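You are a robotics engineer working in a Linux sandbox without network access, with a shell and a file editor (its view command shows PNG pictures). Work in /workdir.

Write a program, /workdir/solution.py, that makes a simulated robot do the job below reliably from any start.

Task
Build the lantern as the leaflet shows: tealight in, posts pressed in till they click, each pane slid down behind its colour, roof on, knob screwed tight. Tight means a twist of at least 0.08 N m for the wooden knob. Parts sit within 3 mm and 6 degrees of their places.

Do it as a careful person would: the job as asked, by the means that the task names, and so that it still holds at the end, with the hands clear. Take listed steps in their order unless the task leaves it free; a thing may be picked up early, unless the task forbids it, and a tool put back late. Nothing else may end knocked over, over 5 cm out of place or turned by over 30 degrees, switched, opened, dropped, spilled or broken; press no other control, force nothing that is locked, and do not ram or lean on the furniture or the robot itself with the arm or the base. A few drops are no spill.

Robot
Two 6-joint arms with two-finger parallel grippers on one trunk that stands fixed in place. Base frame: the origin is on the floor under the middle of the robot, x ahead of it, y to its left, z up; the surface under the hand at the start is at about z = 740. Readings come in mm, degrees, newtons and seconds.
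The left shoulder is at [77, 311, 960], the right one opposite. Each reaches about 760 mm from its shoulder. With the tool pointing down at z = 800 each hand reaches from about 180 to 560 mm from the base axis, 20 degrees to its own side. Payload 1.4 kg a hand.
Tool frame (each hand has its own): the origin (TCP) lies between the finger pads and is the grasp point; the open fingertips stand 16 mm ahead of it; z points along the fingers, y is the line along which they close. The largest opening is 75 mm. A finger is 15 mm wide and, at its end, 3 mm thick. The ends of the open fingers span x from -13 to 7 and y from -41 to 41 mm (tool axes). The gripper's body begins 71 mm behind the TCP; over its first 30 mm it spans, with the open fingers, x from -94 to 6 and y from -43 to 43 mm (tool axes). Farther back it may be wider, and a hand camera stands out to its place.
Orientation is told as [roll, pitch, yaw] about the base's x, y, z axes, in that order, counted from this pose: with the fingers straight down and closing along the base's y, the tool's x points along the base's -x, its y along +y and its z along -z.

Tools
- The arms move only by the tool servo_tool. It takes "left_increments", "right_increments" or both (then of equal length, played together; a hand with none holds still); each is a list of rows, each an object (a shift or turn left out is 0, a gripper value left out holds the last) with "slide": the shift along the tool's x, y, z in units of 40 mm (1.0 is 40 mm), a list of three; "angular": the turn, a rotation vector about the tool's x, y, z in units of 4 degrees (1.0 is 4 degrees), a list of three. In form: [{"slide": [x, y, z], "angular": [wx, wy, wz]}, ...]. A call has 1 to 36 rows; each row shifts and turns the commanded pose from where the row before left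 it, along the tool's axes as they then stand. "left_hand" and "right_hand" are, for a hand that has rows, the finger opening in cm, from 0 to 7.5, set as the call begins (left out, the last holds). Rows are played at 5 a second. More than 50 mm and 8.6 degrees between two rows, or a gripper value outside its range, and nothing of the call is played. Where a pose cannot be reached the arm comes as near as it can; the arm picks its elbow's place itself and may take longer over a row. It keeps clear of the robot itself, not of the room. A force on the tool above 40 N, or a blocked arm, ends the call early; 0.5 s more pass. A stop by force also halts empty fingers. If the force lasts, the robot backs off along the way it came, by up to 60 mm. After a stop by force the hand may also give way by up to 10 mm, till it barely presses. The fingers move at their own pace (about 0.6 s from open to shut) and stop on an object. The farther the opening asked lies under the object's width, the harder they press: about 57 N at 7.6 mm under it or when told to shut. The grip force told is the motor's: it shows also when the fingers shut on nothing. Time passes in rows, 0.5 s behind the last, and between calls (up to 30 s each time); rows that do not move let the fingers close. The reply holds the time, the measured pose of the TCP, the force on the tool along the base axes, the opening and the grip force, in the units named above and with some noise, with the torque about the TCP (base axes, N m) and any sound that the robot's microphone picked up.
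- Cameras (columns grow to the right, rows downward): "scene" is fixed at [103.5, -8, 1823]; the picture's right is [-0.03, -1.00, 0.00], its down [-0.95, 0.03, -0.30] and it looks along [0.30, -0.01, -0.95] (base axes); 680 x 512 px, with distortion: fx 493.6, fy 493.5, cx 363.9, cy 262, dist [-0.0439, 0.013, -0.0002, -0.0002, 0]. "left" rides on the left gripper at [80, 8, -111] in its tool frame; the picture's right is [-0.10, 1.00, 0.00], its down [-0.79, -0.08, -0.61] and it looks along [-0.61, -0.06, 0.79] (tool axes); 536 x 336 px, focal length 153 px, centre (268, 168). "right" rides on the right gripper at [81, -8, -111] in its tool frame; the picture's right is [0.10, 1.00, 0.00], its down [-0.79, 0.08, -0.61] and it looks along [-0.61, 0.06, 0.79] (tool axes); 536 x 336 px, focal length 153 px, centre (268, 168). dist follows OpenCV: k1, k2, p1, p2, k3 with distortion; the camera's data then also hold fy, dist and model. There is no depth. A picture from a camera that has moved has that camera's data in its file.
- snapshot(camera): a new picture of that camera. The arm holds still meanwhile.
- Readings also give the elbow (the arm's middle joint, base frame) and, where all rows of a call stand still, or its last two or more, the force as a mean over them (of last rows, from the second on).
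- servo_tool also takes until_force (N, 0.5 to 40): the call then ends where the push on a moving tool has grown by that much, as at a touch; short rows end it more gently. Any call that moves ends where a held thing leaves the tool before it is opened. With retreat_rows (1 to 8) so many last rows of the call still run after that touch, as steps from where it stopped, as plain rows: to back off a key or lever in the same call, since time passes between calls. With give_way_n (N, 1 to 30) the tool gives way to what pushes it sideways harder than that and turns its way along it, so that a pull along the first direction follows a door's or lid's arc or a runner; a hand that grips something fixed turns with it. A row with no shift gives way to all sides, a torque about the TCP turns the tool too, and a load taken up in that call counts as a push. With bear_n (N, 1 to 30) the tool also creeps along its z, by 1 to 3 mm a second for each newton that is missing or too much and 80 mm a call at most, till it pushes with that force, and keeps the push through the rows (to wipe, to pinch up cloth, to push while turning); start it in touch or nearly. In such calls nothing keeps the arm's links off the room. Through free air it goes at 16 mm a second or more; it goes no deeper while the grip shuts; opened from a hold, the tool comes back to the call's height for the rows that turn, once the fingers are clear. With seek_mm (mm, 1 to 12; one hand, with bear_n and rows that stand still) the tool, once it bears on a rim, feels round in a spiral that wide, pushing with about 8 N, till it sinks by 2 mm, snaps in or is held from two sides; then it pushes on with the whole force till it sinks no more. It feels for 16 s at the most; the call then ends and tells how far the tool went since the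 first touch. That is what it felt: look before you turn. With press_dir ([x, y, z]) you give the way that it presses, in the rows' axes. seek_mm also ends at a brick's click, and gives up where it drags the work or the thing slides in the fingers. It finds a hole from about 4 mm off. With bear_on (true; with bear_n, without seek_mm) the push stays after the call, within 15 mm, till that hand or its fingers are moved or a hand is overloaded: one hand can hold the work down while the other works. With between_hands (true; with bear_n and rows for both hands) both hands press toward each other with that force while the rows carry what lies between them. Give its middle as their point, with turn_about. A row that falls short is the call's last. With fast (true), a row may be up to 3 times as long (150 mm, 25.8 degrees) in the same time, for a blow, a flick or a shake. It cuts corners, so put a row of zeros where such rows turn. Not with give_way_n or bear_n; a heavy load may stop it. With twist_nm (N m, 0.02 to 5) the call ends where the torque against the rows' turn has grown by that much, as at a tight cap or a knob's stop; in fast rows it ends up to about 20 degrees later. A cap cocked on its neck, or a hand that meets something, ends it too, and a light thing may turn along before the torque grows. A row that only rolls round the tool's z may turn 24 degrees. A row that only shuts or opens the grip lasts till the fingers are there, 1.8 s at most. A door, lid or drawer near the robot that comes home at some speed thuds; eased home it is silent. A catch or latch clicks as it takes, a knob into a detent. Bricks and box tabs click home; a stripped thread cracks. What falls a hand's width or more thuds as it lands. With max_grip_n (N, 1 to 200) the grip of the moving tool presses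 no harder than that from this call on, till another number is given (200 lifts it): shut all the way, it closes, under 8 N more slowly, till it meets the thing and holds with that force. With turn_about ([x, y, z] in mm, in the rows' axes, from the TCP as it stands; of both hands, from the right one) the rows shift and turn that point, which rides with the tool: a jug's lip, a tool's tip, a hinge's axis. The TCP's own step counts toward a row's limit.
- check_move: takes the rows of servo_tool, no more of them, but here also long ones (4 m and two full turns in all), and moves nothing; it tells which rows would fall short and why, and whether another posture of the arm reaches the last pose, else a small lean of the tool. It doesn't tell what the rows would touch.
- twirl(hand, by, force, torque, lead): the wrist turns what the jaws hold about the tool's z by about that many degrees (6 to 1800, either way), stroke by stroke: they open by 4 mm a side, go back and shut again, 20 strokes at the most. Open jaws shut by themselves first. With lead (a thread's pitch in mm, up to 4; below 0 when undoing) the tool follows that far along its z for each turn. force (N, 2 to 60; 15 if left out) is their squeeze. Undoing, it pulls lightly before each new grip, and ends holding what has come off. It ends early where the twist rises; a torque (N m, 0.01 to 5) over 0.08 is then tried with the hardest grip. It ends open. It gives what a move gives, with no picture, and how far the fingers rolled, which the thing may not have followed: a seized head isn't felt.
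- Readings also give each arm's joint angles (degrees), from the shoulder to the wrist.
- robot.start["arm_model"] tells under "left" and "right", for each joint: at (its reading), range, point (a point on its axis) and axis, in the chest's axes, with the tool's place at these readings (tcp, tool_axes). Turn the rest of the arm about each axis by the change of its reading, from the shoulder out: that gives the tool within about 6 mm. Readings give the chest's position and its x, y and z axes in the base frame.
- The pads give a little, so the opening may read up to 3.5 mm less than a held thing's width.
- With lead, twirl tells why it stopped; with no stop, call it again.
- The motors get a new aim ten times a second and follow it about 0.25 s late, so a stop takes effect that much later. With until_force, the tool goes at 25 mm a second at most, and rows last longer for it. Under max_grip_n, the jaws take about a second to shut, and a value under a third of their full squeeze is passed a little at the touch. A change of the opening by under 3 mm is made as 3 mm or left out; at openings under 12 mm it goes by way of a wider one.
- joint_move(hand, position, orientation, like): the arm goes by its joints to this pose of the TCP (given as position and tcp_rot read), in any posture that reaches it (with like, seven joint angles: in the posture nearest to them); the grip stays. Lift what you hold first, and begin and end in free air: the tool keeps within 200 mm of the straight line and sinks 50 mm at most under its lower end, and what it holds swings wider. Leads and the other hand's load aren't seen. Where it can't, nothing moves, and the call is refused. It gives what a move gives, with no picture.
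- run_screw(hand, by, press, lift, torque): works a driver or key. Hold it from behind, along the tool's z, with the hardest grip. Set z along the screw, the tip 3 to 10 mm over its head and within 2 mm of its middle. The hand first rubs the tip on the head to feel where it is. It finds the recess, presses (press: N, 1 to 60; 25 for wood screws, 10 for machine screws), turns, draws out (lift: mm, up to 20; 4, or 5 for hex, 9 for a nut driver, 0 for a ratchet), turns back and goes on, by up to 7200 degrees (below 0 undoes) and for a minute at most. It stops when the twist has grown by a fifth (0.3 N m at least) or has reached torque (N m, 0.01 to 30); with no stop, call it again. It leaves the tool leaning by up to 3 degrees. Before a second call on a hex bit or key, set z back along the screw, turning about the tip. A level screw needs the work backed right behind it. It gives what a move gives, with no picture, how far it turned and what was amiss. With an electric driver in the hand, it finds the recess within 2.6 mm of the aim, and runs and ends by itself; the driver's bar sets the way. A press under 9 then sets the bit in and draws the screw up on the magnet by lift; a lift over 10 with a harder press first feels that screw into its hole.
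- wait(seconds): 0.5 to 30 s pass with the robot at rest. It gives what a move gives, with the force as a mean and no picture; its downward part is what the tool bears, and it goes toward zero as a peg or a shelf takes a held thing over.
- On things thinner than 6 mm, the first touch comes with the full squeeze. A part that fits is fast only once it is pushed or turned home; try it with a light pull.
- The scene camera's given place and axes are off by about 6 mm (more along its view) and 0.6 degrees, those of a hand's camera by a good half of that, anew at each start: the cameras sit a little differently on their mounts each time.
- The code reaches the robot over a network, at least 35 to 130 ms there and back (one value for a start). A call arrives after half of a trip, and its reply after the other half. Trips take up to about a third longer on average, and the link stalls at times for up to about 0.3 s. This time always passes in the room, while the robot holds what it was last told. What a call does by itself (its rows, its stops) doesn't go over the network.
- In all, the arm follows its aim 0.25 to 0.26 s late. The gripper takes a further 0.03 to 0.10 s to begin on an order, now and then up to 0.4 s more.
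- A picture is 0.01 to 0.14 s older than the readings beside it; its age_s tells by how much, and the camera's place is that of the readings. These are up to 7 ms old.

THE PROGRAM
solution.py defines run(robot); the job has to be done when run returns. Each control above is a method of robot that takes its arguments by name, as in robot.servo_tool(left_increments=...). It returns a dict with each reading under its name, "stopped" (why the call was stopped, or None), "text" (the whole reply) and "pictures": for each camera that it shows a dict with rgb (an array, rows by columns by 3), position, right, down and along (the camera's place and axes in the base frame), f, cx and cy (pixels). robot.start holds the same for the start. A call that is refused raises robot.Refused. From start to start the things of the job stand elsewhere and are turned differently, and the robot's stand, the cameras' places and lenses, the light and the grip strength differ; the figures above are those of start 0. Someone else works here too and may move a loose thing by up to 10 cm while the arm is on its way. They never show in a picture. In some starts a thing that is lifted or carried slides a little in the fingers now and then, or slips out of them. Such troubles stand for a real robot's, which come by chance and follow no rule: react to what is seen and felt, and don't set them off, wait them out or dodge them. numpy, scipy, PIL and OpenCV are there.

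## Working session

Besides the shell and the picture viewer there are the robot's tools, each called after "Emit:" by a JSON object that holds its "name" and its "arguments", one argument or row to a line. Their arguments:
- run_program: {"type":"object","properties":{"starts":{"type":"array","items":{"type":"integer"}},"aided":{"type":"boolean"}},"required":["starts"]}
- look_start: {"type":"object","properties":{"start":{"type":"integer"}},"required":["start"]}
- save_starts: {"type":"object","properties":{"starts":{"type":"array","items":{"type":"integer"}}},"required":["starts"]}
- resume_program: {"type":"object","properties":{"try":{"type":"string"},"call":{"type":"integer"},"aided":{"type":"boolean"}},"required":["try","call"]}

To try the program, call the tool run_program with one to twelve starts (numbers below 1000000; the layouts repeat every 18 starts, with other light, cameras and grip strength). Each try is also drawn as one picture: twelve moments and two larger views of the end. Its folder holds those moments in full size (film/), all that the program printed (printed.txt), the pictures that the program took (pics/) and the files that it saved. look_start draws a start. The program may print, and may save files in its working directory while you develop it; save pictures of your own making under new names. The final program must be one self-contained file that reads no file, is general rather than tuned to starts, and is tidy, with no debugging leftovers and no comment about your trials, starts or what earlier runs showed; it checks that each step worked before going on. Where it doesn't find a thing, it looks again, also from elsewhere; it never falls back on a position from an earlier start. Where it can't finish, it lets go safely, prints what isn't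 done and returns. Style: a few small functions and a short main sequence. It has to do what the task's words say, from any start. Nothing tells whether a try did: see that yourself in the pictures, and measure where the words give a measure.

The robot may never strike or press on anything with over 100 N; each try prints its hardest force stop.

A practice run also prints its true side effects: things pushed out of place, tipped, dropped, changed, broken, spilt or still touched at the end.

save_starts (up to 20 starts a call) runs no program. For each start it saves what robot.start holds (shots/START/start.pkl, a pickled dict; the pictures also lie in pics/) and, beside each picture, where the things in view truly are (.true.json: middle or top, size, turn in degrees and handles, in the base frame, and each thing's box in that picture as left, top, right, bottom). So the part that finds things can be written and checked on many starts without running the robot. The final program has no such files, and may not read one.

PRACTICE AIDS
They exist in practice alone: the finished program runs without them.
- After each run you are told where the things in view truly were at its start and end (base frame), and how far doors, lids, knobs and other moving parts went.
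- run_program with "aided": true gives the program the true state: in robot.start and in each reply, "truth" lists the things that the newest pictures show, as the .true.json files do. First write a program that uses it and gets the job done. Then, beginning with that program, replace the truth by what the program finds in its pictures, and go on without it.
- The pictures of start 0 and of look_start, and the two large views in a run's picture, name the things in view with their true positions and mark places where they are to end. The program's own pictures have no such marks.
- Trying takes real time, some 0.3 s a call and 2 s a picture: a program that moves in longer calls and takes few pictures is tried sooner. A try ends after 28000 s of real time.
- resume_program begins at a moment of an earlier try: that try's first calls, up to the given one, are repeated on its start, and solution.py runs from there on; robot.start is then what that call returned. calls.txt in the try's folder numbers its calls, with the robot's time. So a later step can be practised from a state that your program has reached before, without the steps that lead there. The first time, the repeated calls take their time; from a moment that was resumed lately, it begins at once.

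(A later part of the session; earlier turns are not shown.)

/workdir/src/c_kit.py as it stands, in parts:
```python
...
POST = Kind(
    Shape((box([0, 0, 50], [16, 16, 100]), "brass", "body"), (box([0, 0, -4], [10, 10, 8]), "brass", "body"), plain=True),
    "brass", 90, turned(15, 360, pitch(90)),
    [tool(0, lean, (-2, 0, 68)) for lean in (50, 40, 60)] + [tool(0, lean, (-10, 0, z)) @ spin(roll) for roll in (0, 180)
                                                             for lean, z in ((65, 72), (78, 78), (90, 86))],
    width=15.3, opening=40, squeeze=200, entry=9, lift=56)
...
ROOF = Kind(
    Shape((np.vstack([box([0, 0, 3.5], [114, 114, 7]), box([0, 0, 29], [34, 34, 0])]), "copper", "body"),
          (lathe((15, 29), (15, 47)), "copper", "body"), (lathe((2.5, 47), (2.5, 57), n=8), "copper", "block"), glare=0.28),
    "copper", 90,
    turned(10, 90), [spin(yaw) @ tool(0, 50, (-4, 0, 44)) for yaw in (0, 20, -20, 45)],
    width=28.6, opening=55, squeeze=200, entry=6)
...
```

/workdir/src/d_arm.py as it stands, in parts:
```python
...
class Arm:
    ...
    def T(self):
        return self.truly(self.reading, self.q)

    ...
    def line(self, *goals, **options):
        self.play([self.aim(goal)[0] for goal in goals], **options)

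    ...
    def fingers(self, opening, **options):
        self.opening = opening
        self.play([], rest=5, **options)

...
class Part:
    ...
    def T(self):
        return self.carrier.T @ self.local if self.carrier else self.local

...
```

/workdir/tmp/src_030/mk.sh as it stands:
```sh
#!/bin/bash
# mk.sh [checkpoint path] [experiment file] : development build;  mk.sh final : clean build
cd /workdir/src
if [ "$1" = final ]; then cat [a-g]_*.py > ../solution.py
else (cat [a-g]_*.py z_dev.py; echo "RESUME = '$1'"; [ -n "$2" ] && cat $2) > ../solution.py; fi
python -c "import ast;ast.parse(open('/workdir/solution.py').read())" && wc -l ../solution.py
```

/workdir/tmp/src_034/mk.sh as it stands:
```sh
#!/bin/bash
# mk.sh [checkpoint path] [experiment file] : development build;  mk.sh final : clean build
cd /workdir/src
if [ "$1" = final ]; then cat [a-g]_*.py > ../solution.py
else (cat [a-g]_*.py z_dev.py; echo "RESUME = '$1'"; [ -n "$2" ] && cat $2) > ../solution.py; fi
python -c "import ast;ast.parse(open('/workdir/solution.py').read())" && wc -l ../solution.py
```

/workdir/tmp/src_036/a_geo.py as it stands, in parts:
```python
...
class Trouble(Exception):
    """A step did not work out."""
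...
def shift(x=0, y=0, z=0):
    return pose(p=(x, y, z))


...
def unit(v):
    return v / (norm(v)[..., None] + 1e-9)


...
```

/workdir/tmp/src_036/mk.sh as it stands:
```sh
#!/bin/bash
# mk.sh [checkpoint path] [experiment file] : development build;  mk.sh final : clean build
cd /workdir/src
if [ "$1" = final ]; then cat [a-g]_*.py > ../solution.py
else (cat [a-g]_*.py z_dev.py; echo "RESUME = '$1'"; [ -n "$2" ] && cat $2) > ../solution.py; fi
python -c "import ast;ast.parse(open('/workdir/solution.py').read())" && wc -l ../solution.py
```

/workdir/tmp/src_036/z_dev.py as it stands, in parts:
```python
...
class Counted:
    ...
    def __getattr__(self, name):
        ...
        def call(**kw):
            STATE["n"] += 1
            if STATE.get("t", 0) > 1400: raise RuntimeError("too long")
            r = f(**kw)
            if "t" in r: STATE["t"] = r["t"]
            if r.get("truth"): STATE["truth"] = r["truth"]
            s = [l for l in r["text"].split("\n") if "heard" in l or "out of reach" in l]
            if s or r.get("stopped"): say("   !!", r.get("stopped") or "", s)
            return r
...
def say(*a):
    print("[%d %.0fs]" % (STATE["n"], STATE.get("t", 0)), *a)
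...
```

```bash
cd /workdir; grep -n "=====\|!!\|again\|spot\|plan" runs/037_start52/printed.txt | cut -c1-220 | head -40
```

```text
1:[138 0s] ===== post 3
2:[138 0s]   plan post 1.0 yaw -0 lean 50 -> yaw -0 lean 50 cpu 0
14:[148 160s]    !! stopped in row 8 (left hand): the held thing left the tool; the commanded pose is now the measured one []
15:the left arm met something; trying again
19:[152 165s]    spot roof 3 True [-35.5 220.5 -19.7  -0.6  -0.1   8.1] [76.7 75.8 76.8 55.3 40.2 12.6]
22:[154 167s]    spot roof 4 True [-37.3 220.9 -18.5   0.2  -1.    8.1] [74.1 75.5 75.1 43.9 39.6 49.6  8.8]
25:[156 170s]    spot knob 5 True [ 20.7 370.7 -20.2  -0.2  -0.4   0.4] [55.7 81.5 49.9 46.6 48.3 52.4]
28:[158 172s]    spot knob 6 True [ 20.5 371.1 -20.4   0.1  -0.9   0.1] [88.8 88.8 50.7 51.6 49.4 46.3 53.5]
34:[161 176s]    spot post 7 True [ 49.3 251.4   1.  -99.4  51.3  99.8] [ 0.   2.3 83.7 80.5 75.7 81.7 76.  69.2]
37:[163 179s]    spot post 8 True [  48.8  251.5    2.1 -100.1   52.7   98.5] [83.7 83.5 78.7 74.4 72.8 64.1 31.8]
38:[163 179s]   plan post 8.1 yaw 130 lean -29 -> yaw -0 lean 65 cpu 8
78:[200 223s]    !!  ['heard: snap']
83:[206 229s] ===== post 4
84:[206 229s]   plan post 1.0 yaw -0 lean 50 -> yaw 0 lean 50 cpu 11
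123:[233 256s]    !!  ['heard: snap']
131:[241 266s] ===== red pane 7
132:[241 266s]   plan red pane 1.4 yaw 90 lean 35 -> yaw 90 lean 35 cpu 15
170:[282 307s] ===== blue pane 8
171:[282 307s]   plan blue pane 2.4 yaw 90 lean 35 -> yaw 0 lean 35 cpu 18
205:[319 345s] ===== yellow pane 5
206:[319 345s]   plan yellow pane 2.4 yaw 90 lean 57 -> yaw 90 lean 57 cpu 20
248:[362 391s] ===== green pane 6
249:[362 391s]   plan green pane 2.6 yaw 90 lean 43 -> yaw 0 lean 43 cpu 23
290:[403 437s] ===== roof 9
293:[405 440s]    spot roof 69 True [-38.  220.2 -17.4   1.5  -2.2   8.4] [78.2 76.4 77.  71.9 65.7  9.   6.6]
296:[407 442s]    spot roof 70 True [-37.3 220.6 -18.6   1.2  -0.9   8.1] [72.7 77.3 75.5 75.6 36.1 26.4  9.3]
297:[407 442s]   plan roof 1.0 yaw 8 lean 51 -> yaw -0 lean 50 cpu 26
336:[442 474s] ===== knob 10
341:[445 478s]    spot knob 81 True [ 21.  370.5 -20.4   0.   -0.8   0.3] [80.8 46.8 46.  80.3 45.6 41.9 36.3]
344:[447 480s]    spot knob 82 True [ 21.5 370.6 -20.7  -0.1  -0.9   0.1] [88.8 88.4 54.  49.5 44.6 41.9 47.9]
345:[447 480s]   plan knob 3.3 yaw 0 lean 41 -> yaw 15 lean 40 cpu 31
471:[604 847s]    !! stopped in row 25 (left hand): the torque grew by the amount asked; the commanded pose is now the measured one []
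478:[612 858s]    !! stopped in row 3 (left hand): the torque grew by the amount asked; the commanded pose is now the measured one []
```

```bash
cd /workdir; cat > tmp/x_drop.py <<'E'

# drops parts on purpose, to exercise the recovery
_pick, DROPS = pick, {}
def pick(arm, part, grip):
    _pick(arm, part, grip)
    if not DROPS:
        DROPS["rng"] = rng = np.random.default_rng(int(abs(arm.robot.start["left_position"][0] * 1000 + arm.robot.start["right_position"][2] * 10)))
        DROPS["todo"] = [0, int(rng.integers(1, 5)), 9, 10]
    k, rng = arm.bench.parts.index(part), DROPS["rng"]
    if k in DROPS["todo"]:
        DROPS["todo"].remove(k)
        way = np.r_[unit(-part.T[:2, 3]) * rng.uniform(0, 30), rng.uniform(5, 25)] * [k not in (1, 2, 3, 4), k not in (1, 2, 3, 4), 1]
        if k in (1, 2, 3, 4): way[:2] = rng.normal(size=2) * 8
        with suppress(Trouble):
            arm.line(shift(*way) @ arm.T)
        say("DROP", part.name, part.T[:3, 3])
        arm.fingers(min(arm.width + 20, 75))
        raise Trouble("dropped on purpose")
_insist = insist
def insist(arm, part):
    try:
        _insist(arm, part)
    except Trouble as t:
        say("GAVE UP", t)
        if part.kind in (POST, ROOF): raise
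E
cd src; sed -i 's/STATE.get("t", 0) > 1400/STATE.get("t", 0) > 1600/' z_dev.py; ./mk.sh "" ../tmp/x_drop.py
```

```text
1435 ../solution.py
```

Emit:
{"name": "run_program", "arguments": {
  "starts": [56,57,58,59,60,61,62,63],
  "aided": true
}}

```text
start 56: the program ran to its end; ended at 454 s after 455 calls; force stops 0; side effects: none; picture: runs/038_start56/film.png
truly, at the start (base frame, mm): beeswax tealight middle [510.0, -380.0, 756.0], turned -113.0 degrees; red glass pane middle [442.0, -265.0, 798.0], turned -90.0 degrees; blue glass pane middle [542.0, -150.0, 798.0], turned -90.0 degrees; yellow glass pane middle [442.0, -155.0, 798.0], turned -90.0 degrees; green glass pane middle [542.0, -260.0, 798.0], turned -90.0 degrees; lantern roof middle [434.0, 234.0, 777.0], turned -61.0 degrees; grooved lantern post middle [553.0, 325.0, 807.0], turned -90.0 degrees; grooved lantern post middle [553.0, 265.0, 807.0], turned -90.0 degrees; grooved lantern post middle [553.0, 205.0, 807.0], turned -90.0 degrees; grooved lantern post middle [553.0, 145.0, 807.0], turned -90.0 degrees; wooden knob middle [505.0, 380.0, 766.0], turned -90.0 degrees; purple moon cloth middle [418.0, 605.0, 763.0], its own corners [[350.0, 643.0, 740.0], [337.0, 532.0, 741.0], [557.0, 514.0, 740.0], [476.0, 714.0, 740.0]], 38% lying open
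truly, at the end (base frame, mm): beeswax tealight middle [485.0, 10.0, 771.0], turned -170.0 degrees; red glass pane middle [443.0, -265.0, 798.0], turned -90.0 degrees; blue glass pane middle [543.0, -150.0, 798.0], turned -90.0 degrees; yellow glass pane middle [443.0, -155.0, 798.0], turned -90.0 degrees; green glass pane middle [543.0, -260.0, 798.0], turned -90.0 degrees; lantern roof middle [435.0, 244.0, 777.0], turned -63.0 degrees; grooved lantern post middle [554.0, 325.0, 807.0], turned -89.0 degrees; grooved lantern post middle [554.0, 265.0, 807.0], turned -90.0 degrees; grooved lantern post middle [554.0, 205.0, 807.0], turned -90.0 degrees; grooved lantern post middle [422.0, 146.0, 757.0], turned -89.0 degrees; wooden knob middle [506.0, 380.0, 766.0], turned -90.0 degrees; slate lantern base middle [486.0, 10.0, 759.0], turned -90.0 degrees; lantern board middle [486.0, 10.0, 752.0], turned -90.0 degrees; lantern leaflet middle [737.0, 53.0, 873.0], turned -95.0 degrees
6.7 51.2 49.5 43.7 27.8 45.3 43.5]
[453 448s]     swing l [-86.3 275.1  78.2] yaw -0 lean 10 lag [-2.5  0.6 -0.7]
[454 448s]     look l 106 0.68 jump [-0.  -0.  -0.2  0.1 -0.   0. ] base [ 0.8  0.4 -0.1]
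[454 448s]    spot post 106 True [ -33.8  298.8   -3.9  111.3   22.7 -110.6] [54.  52.4 47.  47.7 45.  44.5 46.6]
[454 448s]   plan post inf  cpu 48
no grip takes the post to its place; trying again
[454 448s] GAVE UP the post could not be fitted
Stopped, as the post could not be fitted. Not fitted: post, post, post, post, yellow pane, green pane, red pane, blue pane, roof, knob.
[455 454s]     swing l [-71.1 191.4 199.5] yaw -65 lean 56 lag [-1.1  1.4 -0.6]
[455 454s] END cpu 49 wall 949

start 57: the program ran to its end; ended at 586 s after 539 calls; force stops 0; side effects: none; picture: runs/038_start57/film.png
truly, at the start (base frame, mm): beeswax tealight middle [511.0, -470.0, 747.0], turned -77.0 degrees; red glass pane middle [442.0, -265.0, 798.0], turned -90.0 degrees; blue glass pane middle [542.0, -150.0, 798.0], turned -90.0 degrees; yellow glass pane middle [442.0, -155.0, 798.0], turned -90.0 degrees; green glass pane middle [542.0, -260.0, 798.0], turned -90.0 degrees; lantern roof middle [449.0, 230.0, 777.0], turned -82.0 degrees; grooved lantern post middle [553.0, 325.0, 807.0], turned -90.0 degrees; grooved lantern post middle [553.0, 265.0, 807.0], turned -90.0 degrees; grooved lantern post middle [553.0, 205.0, 807.0], turned -90.0 degrees; grooved lantern post middle [553.0, 145.0, 807.0], turned -90.0 degrees; wooden knob middle [461.0, 455.0, 753.0], turned -53.0 degrees; purple moon cloth middle [418.0, 605.0, 763.0], its own corners [[350.0, 643.0, 740.0], [337.0, 532.0, 741.0], [557.0, 514.0, 740.0], [476.0, 714.0, 740.0]], 38% lying open
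truly, at the end (base frame, mm): beeswax tealight middle [487.0, 8.0, 771.0], turned 4.0 degrees; red glass pane middle [443.0, -266.0, 798.0], turned -90.0 degrees; blue glass pane middle [544.0, -151.0, 798.0], turned -90.0 degrees; yellow glass pane middle [444.0, -156.0, 798.0], turned -90.0 degrees; green glass pane middle [543.0, -261.0, 798.0], turned -90.0 degrees; lantern roof middle [450.0, 229.0, 777.0], turned -82.0 degrees; grooved lantern post middle [433.0, 338.0, 757.0], turned -90.0 degrees; grooved lantern post middle [442.0, -36.0, 814.0], turned -89.0 degrees; grooved lantern post middle [529.0, 53.0, 814.0], turned -89.0 degrees; grooved lantern post middle [530.0, -35.0, 814.0], turned -89.0 degrees; wooden knob middle [461.0, 455.0, 753.0], turned -53.0 degrees; slate lantern base middle [486.0, 9.0, 759.0], turned -90.0 degrees; lantern board middle [486.0, 9.0, 752.0], turned -90.0 degrees; lantern leaflet middle [717.0, 10.0, 873.0], turned -91.0 degrees
[-2.  -1.   1.4] limit 6.0 F [-0.8  0.9  0.6]
[531 573s]       sink [-0.3  0.7  4.6] [0.1 0.1 0. ] lag [-2.2 -0.4  0.8] limit 6.0 F [-5.  -0.5  3.4]
[532 574s]       sink [-0.3  0.2  3. ] [ 0.1  0.2 -0.1] lag [-2.4 -0.3  2.8] limit 6.0 F [-4.3 -0.7  9.3]
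[533 575s]       sink [-0.6  0.9  0.8] [0.1 0.2 0. ] lag [-2.9  0.3  4.1] limit 6.0 F [ 1.  -0.1 11.6]
[534 576s]       sink [-0.9  0.1 -0.6] [ 0.1  0.2 -0.1] lag [-3.6  0.2  6.2] limit 6.0 F [-5.4 -1.1 22.4]
[536 579s]     fingers l 40 -> 40.3 0.0
[538 584s]     swing l [-71.3 192.3 200. ] yaw -64 lean 56 lag [-1.3  2.4  0. ]
[539 586s]     swing r [ -71.1 -191.3  198.8] yaw 64 lean 56 lag [-1.  -1.4 -1.2]
[539 586s] END cpu 62 wall 1153

start 58: the program ran to its end; ended at 184 s after 142 calls; force stops 0; side effects: none; picture: runs/038_start58/film.png
truly, at the start (base frame, mm): beeswax tealight middle [525.0, -355.0, 756.0], turned -90.0 degrees; red glass pane middle [442.0, -265.0, 798.0], turned -90.0 degrees; blue glass pane middle [542.0, -150.0, 798.0], turned -90.0 degrees; yellow glass pane middle [442.0, -155.0, 798.0], turned -90.0 degrees; green glass pane middle [542.0, -260.0, 798.0], turned -90.0 degrees; lantern roof middle [449.0, 230.0, 777.0], turned -82.0 degrees; grooved lantern post middle [553.0, 325.0, 807.0], turned -90.0 degrees; grooved lantern post middle [553.0, 265.0, 807.0], turned -90.0 degrees; grooved lantern post middle [553.0, 205.0, 807.0], turned -90.0 degrees; grooved lantern post middle [553.0, 145.0, 807.0], turned -90.0 degrees; wooden knob middle [493.0, 441.0, 753.0], turned 166.0 degrees; purple moon cloth middle [418.0, 605.0, 763.0], its own corners [[350.0, 643.0, 740.0], [337.0, 532.0, 741.0], [557.0, 514.0, 740.0], [476.0, 714.0, 740.0]], 38% lying open
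truly, at the end (base frame, mm): beeswax tealight middle [486.0, 11.0, 771.0], turned -146.0 degrees; red glass pane middle [442.0, -265.0, 798.0], turned -90.0 degrees; blue glass pane middle [542.0, -150.0, 798.0], turned -90.0 degrees; yellow glass pane middle [442.0, -155.0, 798.0], turned -90.0 degrees; green glass pane middle [537.0, -244.0, 798.0], turned -90.0 degrees; lantern roof middle [449.0, 230.0, 777.0], turned -82.0 degrees; grooved lantern post middle [553.0, 325.0, 807.0], turned -90.0 degrees; grooved lantern post middle [553.0, 265.0, 807.0], turned -90.0 degrees; grooved lantern post middle [601.0, 205.0, 788.0], turned -91.0 degrees; grooved lantern post middle [524.0, 187.0, 757.0], turned -176.0 degrees; wooden knob middle [493.0, 441.0, 753.0], turned 166.0 degrees; slate lantern base middle [485.0, 10.0, 759.0], turned -90.0 degrees; lantern board middle [485.0, 10.0, 752.0], turned -90.0 degrees; lantern leaflet middle [718.0, 48.0, 873.0], turned -89.0 degrees
] [68.9  1.7 68.6 73.1 46.9 51.5 28.4 68.8]
[140 179s]     swing l [ 18.8 178.   53.7] yaw 0 lean 24 lag [-0.1 -0.4 -1.4]
[141 179s]     look l 47 0.82 jump [ 0.1  0.2  0.2 -0.   0.  -0. ] base [-0.   0.  -0.1]
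[141 179s]    spot post 47 True [ 40.5 132.7 -10.6 -71.3  70.4  69.9] [84.1 85.1 84.2 42.5 37.2 72.4 70.1]
[141 179s]   plan post inf  cpu 34
no grip takes the post to its place; trying again
[141 179s] GAVE UP the post could not be fitted
Stopped, as the post could not be fitted. Not fitted: post, post, post, post, yellow pane, green pane, red pane, blue pane, roof, knob.
[142 184s]     swing l [-69.3 190.  199.7] yaw -65 lean 56 lag [ 0.7  0.1 -0.2]
[142 184s] END cpu 35 wall 304

start 59: the program ran to its end; ended at 295 s after 218 calls; force stops 0; side effects: none; picture: runs/038_start59/film.png
truly, at the start (base frame, mm): beeswax tealight middle [472.0, -396.0, 755.0], turned -168.0 degrees; red glass pane middle [392.0, -265.0, 798.0], turned -90.0 degrees; blue glass pane middle [492.0, -150.0, 798.0], turned -90.0 degrees; yellow glass pane middle [392.0, -155.0, 798.0], turned -90.0 degrees; green glass pane middle [492.0, -260.0, 798.0], turned -90.0 degrees; lantern roof middle [399.0, 230.0, 777.0], turned -82.0 degrees; grooved lantern post middle [503.0, 325.0, 807.0], turned -90.0 degrees; grooved lantern post middle [503.0, 265.0, 807.0], turned -90.0 degrees; grooved lantern post middle [503.0, 205.0, 807.0], turned -90.0 degrees; grooved lantern post middle [503.0, 145.0, 807.0], turned -90.0 degrees; wooden knob middle [443.0, 341.0, 762.0], turned 157.0 degrees; slate lantern base middle [435.0, 10.0, 759.0], turned -90.0 degrees; purple moon cloth middle [368.0, 605.0, 763.0], its own corners [[300.0, 643.0, 740.0], [287.0, 532.0, 741.0], [507.0, 514.0, 740.0], [426.0, 714.0, 740.0]], 38% lying open; lantern board middle [435.0, 10.0, 752.0], turned -90.0 degrees; lantern leaflet middle [669.0, 30.0, 873.0], turned -90.0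 degrees
truly, at the end (base frame, mm): beeswax tealight middle [436.0, 9.0, 771.0], turned -89.0 degrees; blue glass pane middle [492.0, -150.0, 798.0], turned -90.0 degrees; yellow glass pane middle [392.0, -155.0, 798.0], turned -90.0 degrees; green glass pane middle [492.0, -260.0, 798.0], turned -90.0 degrees; lantern roof middle [399.0, 230.0, 777.0], turned -82.0 degrees; grooved lantern post middle [503.0, 325.0, 807.0], turned -90.0 degrees; grooved lantern post middle [503.0, 265.0, 807.0], turned -90.0 degrees; grooved lantern post middle [408.0, 131.0, 757.0], turned 119.0 degrees; grooved lantern post middle [479.0, -34.0, 814.0], turned 179.0 degrees; wooden knob middle [443.0, 341.0, 762.0], turned 157.0 degrees; slate lantern base middle [436.0, 10.0, 759.0], turned -90.0 degrees; lantern board middle [435.0, 10.0, 752.0], turned -90.0 degrees; lantern leaflet middle [669.0, 30.0, 873.0], turned -90.0 degrees
] [77.2 77.2 82.2 66.9 74.1 66.5 45.4 43.5]
[216 290s]     swing l [-28.2 121.9  58.7] yaw 0 lean 10 lag [-0.9  0.5  3.2]
[217 290s]     look l 65 0.80 jump [-0.  -0.2 -0.   0.   0.   0. ] base [ 0.9  0.5 -0.5]
[217 290s]    spot post 65 True [  22.6  148.2  -16.5  109.6   26.6 -110.9] [75.9 74.  79.4 70.5 60.9 52.  49.1]
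[217 290s]   plan post inf  cpu 36
no grip takes the post to its place; trying again
[217 290s] GAVE UP the post could not be fitted
Stopped, as the post could not be fitted. Not fitted: post, post, post, yellow pane, green pane, red pane, blue pane, roof, knob.
[218 294s]     swing l [-71.7 192.2 199.5] yaw -65 lean 56 lag [-1.8  2.3 -0.5]
[218 294s] END cpu 37 wall 510

start 60: the program ran to its end; ended at 322 s after 275 calls; force stops 0; side effects: none; picture: runs/038_start60/film.png
truly, at the start (base frame, mm): beeswax tealight middle [570.0, -458.0, 747.0], turned 67.0 degrees; red glass pane middle [442.0, -265.0, 798.0], turned -90.0 degrees; blue glass pane middle [542.0, -150.0, 798.0], turned -90.0 degrees; yellow glass pane middle [442.0, -155.0, 798.0], turned -90.0 degrees; green glass pane middle [542.0, -260.0, 798.0], turned -90.0 degrees; lantern roof middle [449.0, 230.0, 777.0], turned -82.0 degrees; grooved lantern post middle [553.0, 325.0, 807.0], turned -90.0 degrees; grooved lantern post middle [553.0, 265.0, 807.0], turned -90.0 degrees; grooved lantern post middle [553.0, 205.0, 807.0], turned -90.0 degrees; grooved lantern post middle [553.0, 145.0, 807.0], turned -90.0 degrees; wooden knob middle [487.0, 395.0, 762.0], turned 161.0 degrees; purple moon cloth middle [418.0, 605.0, 763.0], its own corners [[350.0, 643.0, 740.0], [337.0, 532.0, 741.0], [557.0, 514.0, 740.0], [476.0, 714.0, 740.0]], 38% lying open
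truly, at the end (base frame, mm): beeswax tealight middle [486.0, 10.0, 771.0], turned 151.0 degrees; red glass pane middle [442.0, -265.0, 798.0], turned -90.0 degrees; blue glass pane middle [542.0, -150.0, 798.0], turned -90.0 degrees; yellow glass pane middle [442.0, -155.0, 798.0], turned -90.0 degrees; green glass pane middle [542.0, -260.0, 798.0], turned -90.0 degrees; lantern roof middle [449.0, 230.0, 777.0], turned -82.0 degrees; grooved lantern post middle [553.0, 325.0, 807.0], turned -90.0 degrees; grooved lantern post middle [454.0, 129.0, 757.0], turned -168.0 degrees; grooved lantern post middle [529.0, 54.0, 814.0], turned -90.0 degrees; grooved lantern post middle [529.0, -34.0, 814.0], turned -90.0 degrees; wooden knob middle [487.0, 395.0, 762.0], turned 161.0 degrees; slate lantern base middle [485.0, 10.0, 759.0], turned -90.0 degrees; lantern board middle [485.0, 10.0, 752.0], turned -90.0 degrees; lantern leaflet middle [716.0, 85.0, 873.0], turned -91.0 degrees
0.1 -0.1] lag [-0.3 -0.5  0.1] limit 5.6 F [-0.1  0.1  1.2]
[269 312s]       sink [-0.6  0.1  1. ] [0.2 0.1 0. ] lag [-0.6 -0.4  2.6] limit 5.6 F [-5.8  1.4  5.9]
[270 313s]       sink [-1.2 -0.3 -0.8] [-0.3  0.5  0.1] lag [-1.5 -0.8  5.2] limit 5.6 F [-0.4  1.4  9.9]
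[271 314s]       sink [-1.8 -0.1 -1.3] [-0.5  0.3  0.2] lag [-2.7 -1.   8.2] limit 5.6 F [ 4.3  0.8 16. ]
[273 316s]     fingers l 40 -> 40.3 0.0
[274 318s] GAVE UP the post could not be fitted
Stopped, as the post could not be fitted. Not fitted: post, post, yellow pane, green pane, red pane, blue pane, roof, knob.
[275 322s]     swing l [-69.8 190.6 196.6] yaw -65 lean 56 lag [ 0.4  0.3 -3.2]
[275 322s] END cpu 41 wall 566

start 61: the program ran to its end; ended at 1054 s after 722 calls; force stops 0; side effects: none; picture: runs/038_start61/film.png
truly, at the start (base frame, mm): beeswax tealight middle [525.0, -405.0, 756.0], turned -90.0 degrees; red glass pane middle [442.0, -315.0, 798.0], turned -90.0 degrees; blue glass pane middle [542.0, -200.0, 798.0], turned -90.0 degrees; yellow glass pane middle [442.0, -205.0, 798.0], turned -90.0 degrees; green glass pane middle [542.0, -310.0, 798.0], turned -90.0 degrees; lantern roof middle [433.0, 194.0, 777.0], turned 4.0 degrees; grooved lantern post middle [553.0, 275.0, 807.0], turned -90.0 degrees; grooved lantern post middle [553.0, 215.0, 807.0], turned -90.0 degrees; grooved lantern post middle [553.0, 155.0, 807.0], turned -90.0 degrees; grooved lantern post middle [553.0, 95.0, 807.0], turned -90.0 degrees; wooden knob middle [495.0, 392.0, 753.0], turned 23.0 degrees; purple moon cloth middle [418.0, 555.0, 763.0], its own corners [[350.0, 593.0, 740.0], [337.0, 482.0, 741.0], [557.0, 464.0, 740.0], [476.0, 664.0, 740.0]], 38% lying open
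truly, at the end (base frame, mm): red glass pane middle [443.0, -41.0, 818.0], turned -90.0 degrees; blue glass pane middle [487.0, -85.0, 818.0], turned 180.0 degrees; lantern roof middle [486.0, -41.0, 891.0], turned 1.0 degrees; grooved lantern post middle [443.0, 3.0, 814.0], turned -90.0 degrees; grooved lantern post middle [443.0, -85.0, 814.0], turned -90.0 degrees; grooved lantern post middle [531.0, -85.0, 814.0], turned -90.0 degrees; wooden knob middle [486.0, -41.0, 927.0], turned -5.0 degrees; slate lantern base middle [487.0, -41.0, 759.0], turned -90.0 degrees; lantern board middle [486.0, -40.0, 752.0], turned -90.0 degrees; lantern leaflet middle [711.0, -51.0, 873.0], turned -92.0 degrees
 -> 39.8 0.0
[716 1047s]     look l 172 0.91 jump [ 0.2 -0.  -0.1  0.   0.1  0. ] base [ 0.7 -0.7  2.3]
[719 1049s]     look l 173 0.96 jump [ 0.4  0.   0.1 -0.   0.   0. ] base [ 0.7 -0.7  2.3]
[720 1049s]     look r 174 0.77 jump [-0.   0.1  0.  -0.   0.  -0. ] base [ 1.1 -1.6  0.2]
[720 1049s]      at_home knob [173, 174] 0.73 () moved [-0.1  1.3  0.2 -0.  -0.  -0. ] | est [  1.   -0.4 157.9] true [  1.  -1. 158.] tilt 0
The lantern is built.
[720 1049s]     swing lack 0.80 2 [ -1.6  26.4 192.7]
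[721 1051s]     swing l [ -1.   26.8 231.9] yaw -6 lean 41 lag [ 0.6  0.4 -0.8]
[722 1054s]     swing l [-70.7 190.  200.7] yaw -64 lean 55 lag [-0.7  0.1  0.6]
[722 1054s] END cpu 89 wall 2104

start 62: the program ran to its end; ended at 256 s after 215 calls; force stops 0; side effects: none; picture: runs/038_start62/film.png
truly, at the start (base frame, mm): beeswax tealight middle [525.0, -355.0, 756.0], turned -90.0 degrees; red glass pane middle [442.0, -265.0, 798.0], turned -90.0 degrees; blue glass pane middle [542.0, -150.0, 798.0], turned -90.0 degrees; yellow glass pane middle [442.0, -155.0, 798.0], turned -90.0 degrees; green glass pane middle [542.0, -260.0, 798.0], turned -90.0 degrees; lantern roof middle [449.0, 230.0, 777.0], turned -82.0 degrees; grooved lantern post middle [553.0, 325.0, 807.0], turned -90.0 degrees; grooved lantern post middle [553.0, 265.0, 807.0], turned -90.0 degrees; grooved lantern post middle [553.0, 205.0, 807.0], turned -90.0 degrees; grooved lantern post middle [553.0, 145.0, 807.0], turned -90.0 degrees; wooden knob middle [505.0, 380.0, 766.0], turned -90.0 degrees; purple moon cloth middle [418.0, 605.0, 763.0], its own corners [[350.0, 643.0, 740.0], [337.0, 532.0, 741.0], [557.0, 514.0, 740.0], [476.0, 714.0, 740.0]], 38% lying open
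truly, at the end (base frame, mm): beeswax tealight middle [485.0, 10.0, 771.0], turned -148.0 degrees; red glass pane middle [442.0, -265.0, 798.0], turned -90.0 degrees; blue glass pane middle [542.0, -150.0, 798.0], turned -90.0 degrees; yellow glass pane middle [442.0, -155.0, 798.0], turned -90.0 degrees; green glass pane middle [544.0, -260.0, 798.0], turned -90.0 degrees; lantern roof middle [449.0, 230.0, 777.0], turned -82.0 degrees; grooved lantern post middle [553.0, 325.0, 807.0], turned -90.0 degrees; grooved lantern post middle [542.0, 205.0, 770.0], turned -60.0 degrees; grooved lantern post middle [529.0, 54.0, 814.0], turned -90.0 degrees; grooved lantern post middle [529.0, -34.0, 814.0], turned 180.0 degrees; wooden knob middle [505.0, 380.0, 766.0], turned -90.0 degrees; slate lantern base middle [485.0, 10.0, 759.0], turned -90.0 degrees; lantern board middle [485.0, 10.0, 752.0], turned -90.0 degrees; lantern leaflet middle [713.0, 17.0, 873.0], turned -91.0 degrees
-127.2] [72.5  5.7 24.2 25.6 32.3 26.1 29.9 28.8]
[213 251s]     swing l [-38.5 167.7  69.1] yaw 0 lean 10 lag [-2.3 -1.5  0.9]
[214 251s]     look l 67 0.76 jump [ 0.  -0.2  0.  -0.  -0.   0. ] base [ 0.8  0.2 -0.3]
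[214 251s]    spot post 67 True [  10.6  179.4  -10.   116.3    4.3 -127.5] [73.  30.9 15.2 19.4 24.2 26.5 24.3]
[214 251s]   plan post inf  cpu 36
no grip takes the post to its place; trying again
[214 251s] GAVE UP the post could not be fitted
Stopped, as the post could not be fitted. Not fitted: post, post, yellow pane, green pane, red pane, blue pane, roof, knob.
[215 256s]     swing l [-69.8 188.6 198.2] yaw -65 lean 56 lag [ 0.2 -1.3 -1.7]
[215 256s] END cpu 37 wall 472

start 63: the program ran to its end; ended at 369 s after 313 calls; force stops 0; side effects: none; picture: runs/038_start63/film.png
truly, at the start (base frame, mm): beeswax tealight middle [490.0, -386.0, 756.0], turned 2.0 degrees; red glass pane middle [392.0, -315.0, 798.0], turned -90.0 degrees; blue glass pane middle [492.0, -200.0, 798.0], turned -90.0 degrees; yellow glass pane middle [392.0, -205.0, 798.0], turned -90.0 degrees; green glass pane middle [492.0, -310.0, 798.0], turned -90.0 degrees; lantern roof middle [395.0, 191.0, 777.0], turned -127.0 degrees; grooved lantern post middle [503.0, 275.0, 807.0], turned -90.0 degrees; grooved lantern post middle [503.0, 215.0, 807.0], turned -90.0 degrees; grooved lantern post middle [503.0, 155.0, 807.0], turned -90.0 degrees; grooved lantern post middle [503.0, 95.0, 807.0], turned -90.0 degrees; wooden knob middle [452.0, 302.0, 762.0], turned -19.0 degrees; purple moon cloth middle [368.0, 555.0, 763.0], its own corners [[300.0, 593.0, 740.0], [287.0, 482.0, 741.0], [507.0, 464.0, 740.0], [426.0, 664.0, 740.0]], 38% lying open
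truly, at the end (base frame, mm): beeswax tealight middle [435.0, -40.0, 771.0], turned -57.0 degrees; red glass pane middle [393.0, -315.0, 798.0], turned -90.0 degrees; blue glass pane middle [493.0, -200.0, 798.0], turned -90.0 degrees; yellow glass pane middle [393.0, -205.0, 798.0], turned -90.0 degrees; green glass pane middle [491.0, -291.0, 798.0], turned -90.0 degrees; lantern roof middle [395.0, 191.0, 777.0], turned -127.0 degrees; grooved lantern post middle [503.0, 275.0, 807.0], turned -90.0 degrees; grooved lantern post middle [404.0, 77.0, 757.0], turned -60.0 degrees; grooved lantern post middle [480.0, 4.0, 814.0], turned -90.0 degrees; grooved lantern post middle [480.0, -84.0, 814.0], turned 180.0 degrees; wooden knob middle [453.0, 301.0, 762.0], turned -19.0 degrees; slate lantern base middle [436.0, -40.0, 759.0], turned -90.0 degrees; lantern board middle [435.0, -40.0, 752.0], turned -90.0 degrees; lantern leaflet middle [670.0, 4.0, 873.0], turned -91.0 degrees
-108.6] [76.6  4.5 68.  71.7 70.7 67.6 49.2 47.8]
[311 365s]     swing l [-39.8 117.1  59.6] yaw 0 lean 10 lag [-1.3  1.5  0.5]
[312 365s]     look l 85 0.83 jump [ 0.1 -0.1 -0.3  0.  -0.   0. ] base [ 1.1  0.4 -0.6]
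[312 365s]    spot post 85 True [  11.3  141.5  -15.2  110.2   28.1 -108.8] [79.1 82.5 72.8 76.2 69.4 68.2 67.9]
[312 365s]   plan post inf  cpu 46
no grip takes the post to its place; trying again
[312 365s] GAVE UP the post could not be fitted
Stopped, as the post could not be fitted. Not fitted: post, post, yellow pane, green pane, red pane, blue pane, roof, knob.
[313 369s]     swing l [-70.1 191.7 197.5] yaw -65 lean 56 lag [-0.1  1.7 -2.5]
[313 369s] END cpu 46 wall 661
```

```bash
cd /workdir; for s in 56 57 58 59 60 61 62 63; do echo "== $s"; awk '/DROP post/{f=1} f' runs/038_start$s/printed.txt | grep "DROP\|again\|spot post.*True\|plan\|!!\|=====" | sed 's/  */ /g' | cut -c1-130 | head -13; done
```

```text
== 56
== 57
[221 228s] DROP post [ 70.8 309.9 51.9]
dropped on purpose; trying again
[238 249s] spot post 70 True [ 53. 328.9 1.4 -75.5 79. 65.1] [ 0. 0.2 75.7 74.8 74.9 74.9 70.9 60. ]
[240 252s] spot post 71 True [ 53.4 329.1 1.1 -75.7 78.9 65.5] [83. 80.2 75.7 76.6 78.7 58.7 54.9]
[240 252s] plan post inf cpu 24
[273 290s] spot post 78 True [ -4.6 329.5 -21.9 116.6 -0.7 -136.8] [67.7 5.3 72.8 65.8 65.9 46.4 65.8 62.7]
[275 293s] spot post 79 True [ -4. 329.3 -20.3 118.9 -0.9 -134.9] [83.3 82. 79.8 64.6 57.9 65. 57.9]
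[275 293s] plan post 7.2 yaw -0 lean 18 -> yaw 90 lean -65 cpu 29
the post sits askew in the fingers; trying again
[330 353s] spot post 92 True [ 3.3 331.7 -20.2 118.7 -1.5 -133.1] [74.8 75.3 76.5 73.7 80.3 72.1 78.4 67.2]
[332 355s] spot post 93 True [ -3.1 331.6 -14.9 -126.3 -1.6 127.9] [85.7 87.2 77. 87.7 74.2 65. 57.5]
[332 355s] plan post 12.1 yaw 1 lean 24 -> yaw 90 lean -65 cpu 37
the post does not click; trying again
== 58
[94 114s] DROP post [ 72.8 121.1 61.6]
dropped on purpose; trying again
[109 133s] spot post 36 True [ 43. 132.3 -12. -75.1 63.4 66.3] [ 0. 0. 67.2 59.4 57.6 65.7 57.5 61.2]
[111 136s] spot post 37 True [ 42. 132.8 -12.4 -71.3 69.6 71.2] [84.2 87. 74.5 23.9 87.7 36.4 81.1]
[111 136s] plan post inf cpu 18
no grip takes the post to its place; trying again
[115 142s] spot post 38 True [ 43. 132.7 -12.1 -72.1 68.9 71.3] [71.7 1.5 67.5 66.7 51.3 35.9 68. 69.3]
[117 145s] spot post 39 True [ 41.2 132.4 -11.4 -71.3 70. 70.3] [83.4 82.5 43.2 37.2 79.9 83.3 26.3]
[117 145s] plan post inf cpu 21
no grip takes the post to its place; trying again
[121 150s] spot post 40 True [ 42.7 132.7 -12.1 -74.4 65.1 67. ] [72.9 1.2 73.3 77.3 40.8 46. 31.7 27.6]
[123 153s] spot post 41 True [ 41.6 132.9 -11.8 -73.9 65.4 66.8] [83.1 82.7 79.1 74.1 78.1 31.1 34.5]
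[123 153s] plan post inf cpu 24
== 59
[137 171s] DROP post [ 51.7 197.2 56.8]
dropped on purpose; trying again
[152 192s] spot post 46 True [ 33.6 99.5 -13.7 -69.1 63.4 61.7] [ 6.6 0.2 72.5 67.7 55.2 64.4 47.7 63.7]
[154 195s] spot post 47 True [ 41.3 191.7 -16. 70.6 68.7 -77.2] [67.9 68.9 82.5 51.9 52.6 71.2 62.8]
[154 195s] plan post inf cpu 20
no grip takes the post to its place; trying again
[158 200s] spot post 48 True [ 41.5 191.1 -15.7 72.9 68.9 -71.6] [69.1 0.6 79.1 71.5 47.8 59.5 50. 77.6]
[160 203s] spot post 49 True [ 43. 192.7 -18.4 70.4 65.6 -78.4] [81.4 86. 80.4 84.6 60.7 80.1 59.8]
[160 203s] plan post inf cpu 22
[193 245s] spot post 56 True [-66.3 100.2 -11.3 -23.1 88.8 22.8] [80.3 25.1 70.3 68.1 42.8 43.7 23.3 37.6]
[195 248s] spot post 57 True [ 23.3 148.2 -16.8 110.2 27.9 -111. ] [79.3 79.1 74.6 79.3 75.9 71.1 64.2]
[195 248s] plan post inf cpu 28
no grip takes the post to its place; trying again
== 60
[161 170s] DROP post [ 75.8 261.1 58.1]
dropped on purpose; trying again
[177 190s] spot post 56 True [ 61.8 298.9 3.3 -116.5 7.8 109. ] [ 0. 0. 77.5 78.3 82.6 81.1 78.6 68.9]
[179 193s] spot post 57 True [ 63.4 297.2 4.9 -117.4 9.1 107. ] [67.3 65.6 66.2 46.1 61.8 53.3 39.4]
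[179 193s] plan post inf cpu 20
[213 230s] spot post 64 True [-50.2 109.3 -15.7 -28.2 82.5 18.3] [47.7 8.8 50.5 41.6 39.8 54.8 33.4 36. ]
[215 233s] spot post 65 True [ 11.4 139.8 -12.8 110.2 26.5 -109.4] [47.2 75.5 76.5 51.7 51.5 53.6 52.7]
[215 233s] plan post 9.6 yaw -150 lean -25 -> yaw -0 lean 65 cpu 26
the post is not where it was; trying again
[221 247s] spot post 67 True [ 9.1 143.9 -14.3 110. 24.7 -108.9] [55.5 55.5 63.6 61.5 57.6 48.9 50.7 53.5]
[223 249s] spot post 68 True [ 13.5 140.1 -15.1 109. 24.9 -109.9] [79. 66.1 76.3 65.5 62.4 62.5 54.2]
[223 249s] plan post 13.7 yaw -151 lean -24 -> yaw -0 lean 65 cpu 29
the post is not where it was; trying again
== 61
[95 118s] DROP post [ 81. 149.6 61. ]
dropped on purpose; trying again
[110 138s] spot post 36 True [ 71.3 148.3 -7.3 -0.1 0.4 -4.7] [35.8 61.7 53.6 38.6 50.5 35. 36.7 41.9]
[112 142s] spot post 37 True [ 72. 148.6 -7.1 0. -0.1 -2.7] [70.4 30.9 49.4 39.9 61.2 32.2 47.5]
[112 142s] plan post 1.4 yaw -3 lean 50 -> yaw 0 lean 50 cpu 16
[145 174s] !! ['heard: snap']
[151 180s] ===== post 2
[151 180s] plan post 1.0 yaw -0 lean 50 -> yaw 0 lean 50 cpu 18
[184 212s] !! ['heard: snap']
[190 219s] ===== post 3
[190 219s] plan post 1.0 yaw -0 lean 50 -> yaw 0 lean 50 cpu 20
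[223 251s] !! ['heard: snap']
[229 257s] ===== post 4
== 62
[167 190s] DROP post [ 61.1 259.1 56.5]
dropped on purpose; trying again
[182 210s] spot post 56 True [-80.8 175.6 7.2 -5.3 95.4 3.6] [ 0. 2.1 82.1 78.1 77.2 85.8 71.8 66.2]
[184 213s] spot post 57 True [ 10.4 180.6 -5.3 120.1 6.3 -125.5] [55.1 53.5 68.3 71.9 38.5 32. 26.4]
[184 213s] plan post inf cpu 21
no grip takes the post to its place; trying again
[188 218s] spot post 58 True [ 9.5 179.7 -4.7 120.5 6.5 -124.7] [69.3 3.1 8. 34.9 23. 27.8 27.9 30.2]
[190 221s] spot post 59 True [ 10.6 180.5 -5.6 119.8 6.1 -125.3] [69.9 24.5 27.5 25. 26.7 30.5 15.7]
[190 221s] plan post inf cpu 24
no grip takes the post to its place; trying again
[194 226s] spot post 60 True [ 9.2 178.9 -7.3 118.6 6. -126.9] [74.8 3.1 50.2 44.1 29.1 30.6 21.9 21.1]
[196 228s] spot post 61 True [ 10.4 179.8 -8.7 117.5 5.4 -127.5] [69. 32.4 24.5 26.6 30. 30.9 28.8]
[196 228s] plan post inf cpu 27
== 63
[247 286s] DROP post [ 79.1 255.4 68.7]
dropped on purpose; trying again
[253 295s] spot post 68 True [ 50.8 253.4 -1.4 -105.1 29.9 88.4] [ 0. 3.1 30.7 35.9 45.5 40.6 62.7 31.9]
[255 298s] spot post 69 True [ 52. 249.7 -0.7 -105.4 32.9 89.1] [86.4 84. 86.1 80.3 81.7 66.4 70.8]
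[255 298s] plan post inf cpu 29
[286 335s] spot post 76 True [ 10.3 141.9 -13.8 108.4 28.9 -111.4] [76.1 4.5 73.2 67.7 36.3 60.7 35.2 45.3]
[288 337s] spot post 77 True [ 10.7 141.5 -14.2 111.3 29.7 -107.6] [85.6 83. 86.9 73. 66.4 76.1 67.2]
[288 337s] plan post inf cpu 35
no grip takes the post to its place; trying again
[292 342s] spot post 78 True [ 10.4 141.7 -14.5 110.9 29.8 -107.8] [77.4 6.4 69.2 66.5 69.7 60.8 47.3 44.5]
[294 344s] spot post 79 True [ 11.1 141.4 -14.9 109.9 27.5 -108.4] [81. 83.9 78.1 72.6 80.5 82.8 74.4]
[294 344s] plan post inf cpu 37
no grip takes the post to its place; trying again
```

```bash
cd /workdir; grep "DROP\|again\|spot .*True\|plan\|!!\|=====\|watch" runs/038_start56/printed.txt | sed 's/  */ /g' | cut -c1-190 | sed -n 1,50p
```

```text
[33 37s] ===== tealight 0
[35 39s] spot tealight 16 True [ 25.3 -390. -19.8 0.5 -0.1 -0.2] [87.9 36.1 52.5 0.7 0.5]
[38 42s] spot tealight 17 True [ 24.7 -390.1 -19.8 -0.4 -0.5 -0.8] [92.7 92.7 3.4 0. ]
[38 42s] plan tealight 4.3 yaw -41 lean 26 -> yaw 20 lean 25 cpu 5
[50 54s] watch tealight [21] 0.83 (0.83 0.83) moved [-0.7 0.1 -0.5 -0. -0.5 -0. ] | est [ 24.9 -389.1 21.9] true [ 25. -389. 21.] tilt 0
[51 55s] DROP tealight [ 24.6 -373. 35.3]
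dropped on purpose; trying again
[57 66s] spot tealight 22 True [ 24.7 -373.9 -19.7 0.3 -1. 0. ] [ 8.6 75.6 87.2 36.7 3.6 2. 0.9]
[59 68s] spot tealight 23 True [ 23.2 -373.6 -18.7 -0.7 0.8 0.5] [92.6 92.6 2.1 5.3 1. ]
[59 68s] plan tealight 4.2 yaw 60 lean 24 -> yaw -0 lean 25 cpu 7
[71 81s] watch tealight [27] 0.79 (0.68 0.79) moved [ 3. 0.5 -6.4 -0.1 -1.1 0. ] | est [ 21.3 -378.1 26.2] true [ 23. -374. 21.] tilt 0
[76 88s] watch tealight [28, 29] 0.65 (0.65 0.70) moved [-0.2 0. 0.1 -0. 0.4 0. ] | est [-2.1 -1.7 36.1] true [ 2. -2. 32.] tilt 2
[79 90s] watch tealight [30, 31] 0.79 (0.56 0.79) moved [-3.9 0.2 4.5 0. -2.5 -0. ] | est [ 6.6 -0.7 12.4] true [ 5. -1. 11.] tilt 1
[93 106s] ===== post 1
[93 106s] plan post 1.0 yaw -0 lean 50 -> yaw -0 lean 50 cpu 11
[104 117s] watch post [37] 0.70 (0.70 0.77) moved [ 0.3 0.1 0.4 -0.3 -0.6 0.3] | est [ 66.2 134.9 89.3] true [ 67. 134. 88.] tilt 1
[107 119s] watch post [38, 39] 0.64 (0.64 0.63) moved [-0.1 0.1 0.2 -0.3 0.3 0.2] | est [ 40.6 -45.5 80.9] true [ 41. -46. 81.] tilt 1
[110 121s] watch post [40, 41] 0.64 (0.64 0.66) moved [-0.3 0.1 0.1 -0.3 0.2 0.3] | est [ 41.3 -44.9 61. ] true [ 42. -45. 60.] tilt 1
the post does not click; trying again
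[135 148s] watch post [42] 0.76 (0.76 0.80) moved [ 0.7 -0.1 -0.3 0.1 1.1 -0.2] | est [ 61.7 134.5 67.1] true [ 61. 134. 68.] tilt 6
[137 150s] watch post [43] 0.79 (0.79 0.78) moved [ 0.2 -0.2 1.3 0.1 -0.3 -0.2] | est [ 66.1 133.5 51.7] true [ 65. 133. 54.] tilt 4
[147 159s] watch post [44] 0.68 (0.68 0.74) moved [ 1. -0.2 -0.2 0.1 1.3 -0.2] | est [ 68.9 134. 51.9] true [ 67. 134. 55.] tilt 8
[149 160s] watch post [45] 0.67 (0.67 0.74) moved [-0.1 -0.1 -0.2 0.1 0.4 -0.2] | est [ 65.2 135.5 51.1] true [ 64. 135. 54.] tilt 9
[160 170s] watch post [46] 0.63 (0.63 0.72) moved [ 0.3 -0.2 -0.4 0.1 0.8 -0.2] | est [ 67.4 134.9 53.4] true [ 66. 134. 57.] tilt 9
[162 171s] watch post [47] 0.60 (0.60 0.69) moved [-0.2 -0.1 -0.5 0.1 0.5 -0.2] | est [ 65.4 134.4 52.4] true [ 64. 134. 56.] tilt 9
[173 181s] watch post [48] 0.55 (0.55 0.57) moved [ 0.3 -0.1 -0.9 0.1 0.7 -0.1] | est [ 66.9 133. 53. ] true [ 66. 133. 56.] tilt 10
[175 182s] watch post [49] 0.56 (0.56 0.57) moved [-0.1 -0.1 -0.7 0.1 0.4 -0.2] | est [ 65.3 136.6 51.3] true [ 65. 135. 54.] tilt 11
[186 193s] watch post [50] 0.55 (0.55 0.54) moved [-0.2 -0.1 -0.4 0. 0.2 -0.1] | est [ 70.1 136.5 53.6] true [ 70. 136. 56.] tilt 9
[188 194s] watch post [51] 0.54 (0.54 0.59) moved [ 0. -0.1 -0. 0.1 0.3 -0.2] | est [ 63.2 135.1 50.7] true [ 63. 135. 53.] tilt 10
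[199 204s] watch post [52] 0.40 (0.40 0.40) moved [ 1.5 -0.1 -0.4 0. 1.1 -0.1] | est [ 64.3 134.6 52.6] true [ 65. 134. 57.] tilt 12
[201 205s] watch post [53] 0.41 (0.41 0.41) moved [-0.8 -0.1 0.1 -0. -0.5 -0.1] | est [ 68.5 133.8 54.3] true [ 68. 133. 59.] tilt 12
[214 221s] spot roof 54 True [-51.1 225.1 -19.2 -0.4 0. 28.5] [71. 70.9 64.3 58.3 25.6 40. ]
[216 223s] spot roof 55 True [-50.7 225.3 -18.1 0.2 -0.3 28.8] [73.7 73.1 73.3 71.7 58.6 25.5 13.7]
[220 227s] spot knob 57 True [ 19.8 371.2 -20.1 -0. -0.2 -0.2] [67.3 65.1 57.9 68.3 71.4 65. ]
[222 230s] spot knob 58 True [ 20.3 371.1 -20.3 0.2 -1. 0.7] [85.8 34. 37. 85.5 26.8 37.7 30.8]
[225 235s] spot post 59 True [ 183.9 133.3 -14.1 -131.3 -5.3 120.2] [44.5 42.4 70.1 74.3 61.1 60.9 58.7 59.5]
[227 238s] spot post 60 True [ 85.6 133.1 -14.8 8.6 86. 9.8] [72.7 81.3 80.5 71.3 79. 68.6 67. ]
[227 238s] plan post inf cpu 23
no grip takes the post to its place; trying again
[231 244s] spot post 61 True [ 91.6 130.9 -20.4 3.8 85.6 4.4] [79.9 38.6 81.8 81. 63.9 66.7 62.6 74.3]
[233 246s] spot post 62 True [ 170.7 133.8 -3.1 -129.1 -10.8 116.3] [76.3 79.7 80.1 73.3 79.8 70.9 77.2]
[233 246s] plan post inf cpu 26
[245 259s] watch post [66] 0.54 (0.54 0.60) moved [-2.1 -0.2 -1.9 -0.1 1.2 0. ] | est [117.9 132.7 54.3] true [105. 131. 57.] tilt 87
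[247 262s] watch post [67] 0.48 (0.48 0.53) moved [ 0.2 -0. -0.6 -0. 0.1 0.1] | est [-31.8 119.6 26.5] true [-43. 113. 30.] tilt 89
[249 263s] watch post [68] 0.51 (0.51 0.61) moved [ 0.2 -0.1 -0.8 -0. -0.5 0. ] | est [-32.4 119.4 5.8] true [-42. 113. 9.] tilt 89
[258 271s] watch post [69] 0.54 (0.54 0.55) moved [-1.3 0. -0.3 0. 0.8 0. ] | est [-30.7 121.8 5.4] true [-41. 114. 6.] tilt 89
[260 272s] watch post [70] 0.52 (0.52 0.51) moved [-0.2 -0. 0. 0. 0. 0. ] | est [-32.7 121.7 3.5] true [-43. 114. 4.] tilt 89
[268 280s] watch post [71] 0.64 (0.47 0.64) moved [ 4.3 -0. -1.4 0.1 -2.5 0. ] | est [-34.9 120.8 6.6] true [-42. 114. 6.] tilt 88
[270 280s] watch post [72] 0.56 (0.56 0.58) moved [ 0.3 -0.1 0.1 0. 0.4 0.1] | est [-30.1 119. 6.9] true [-37. 113. 7.] tilt 90
[279 288s] watch post [73] 0.57 (0.57 0.57) moved [ 0.1 -0.1 0.1 0.1 0.2 0.1] | est [-30.3 119.4 4.6] true [-37. 113. 5.] tilt 90
```

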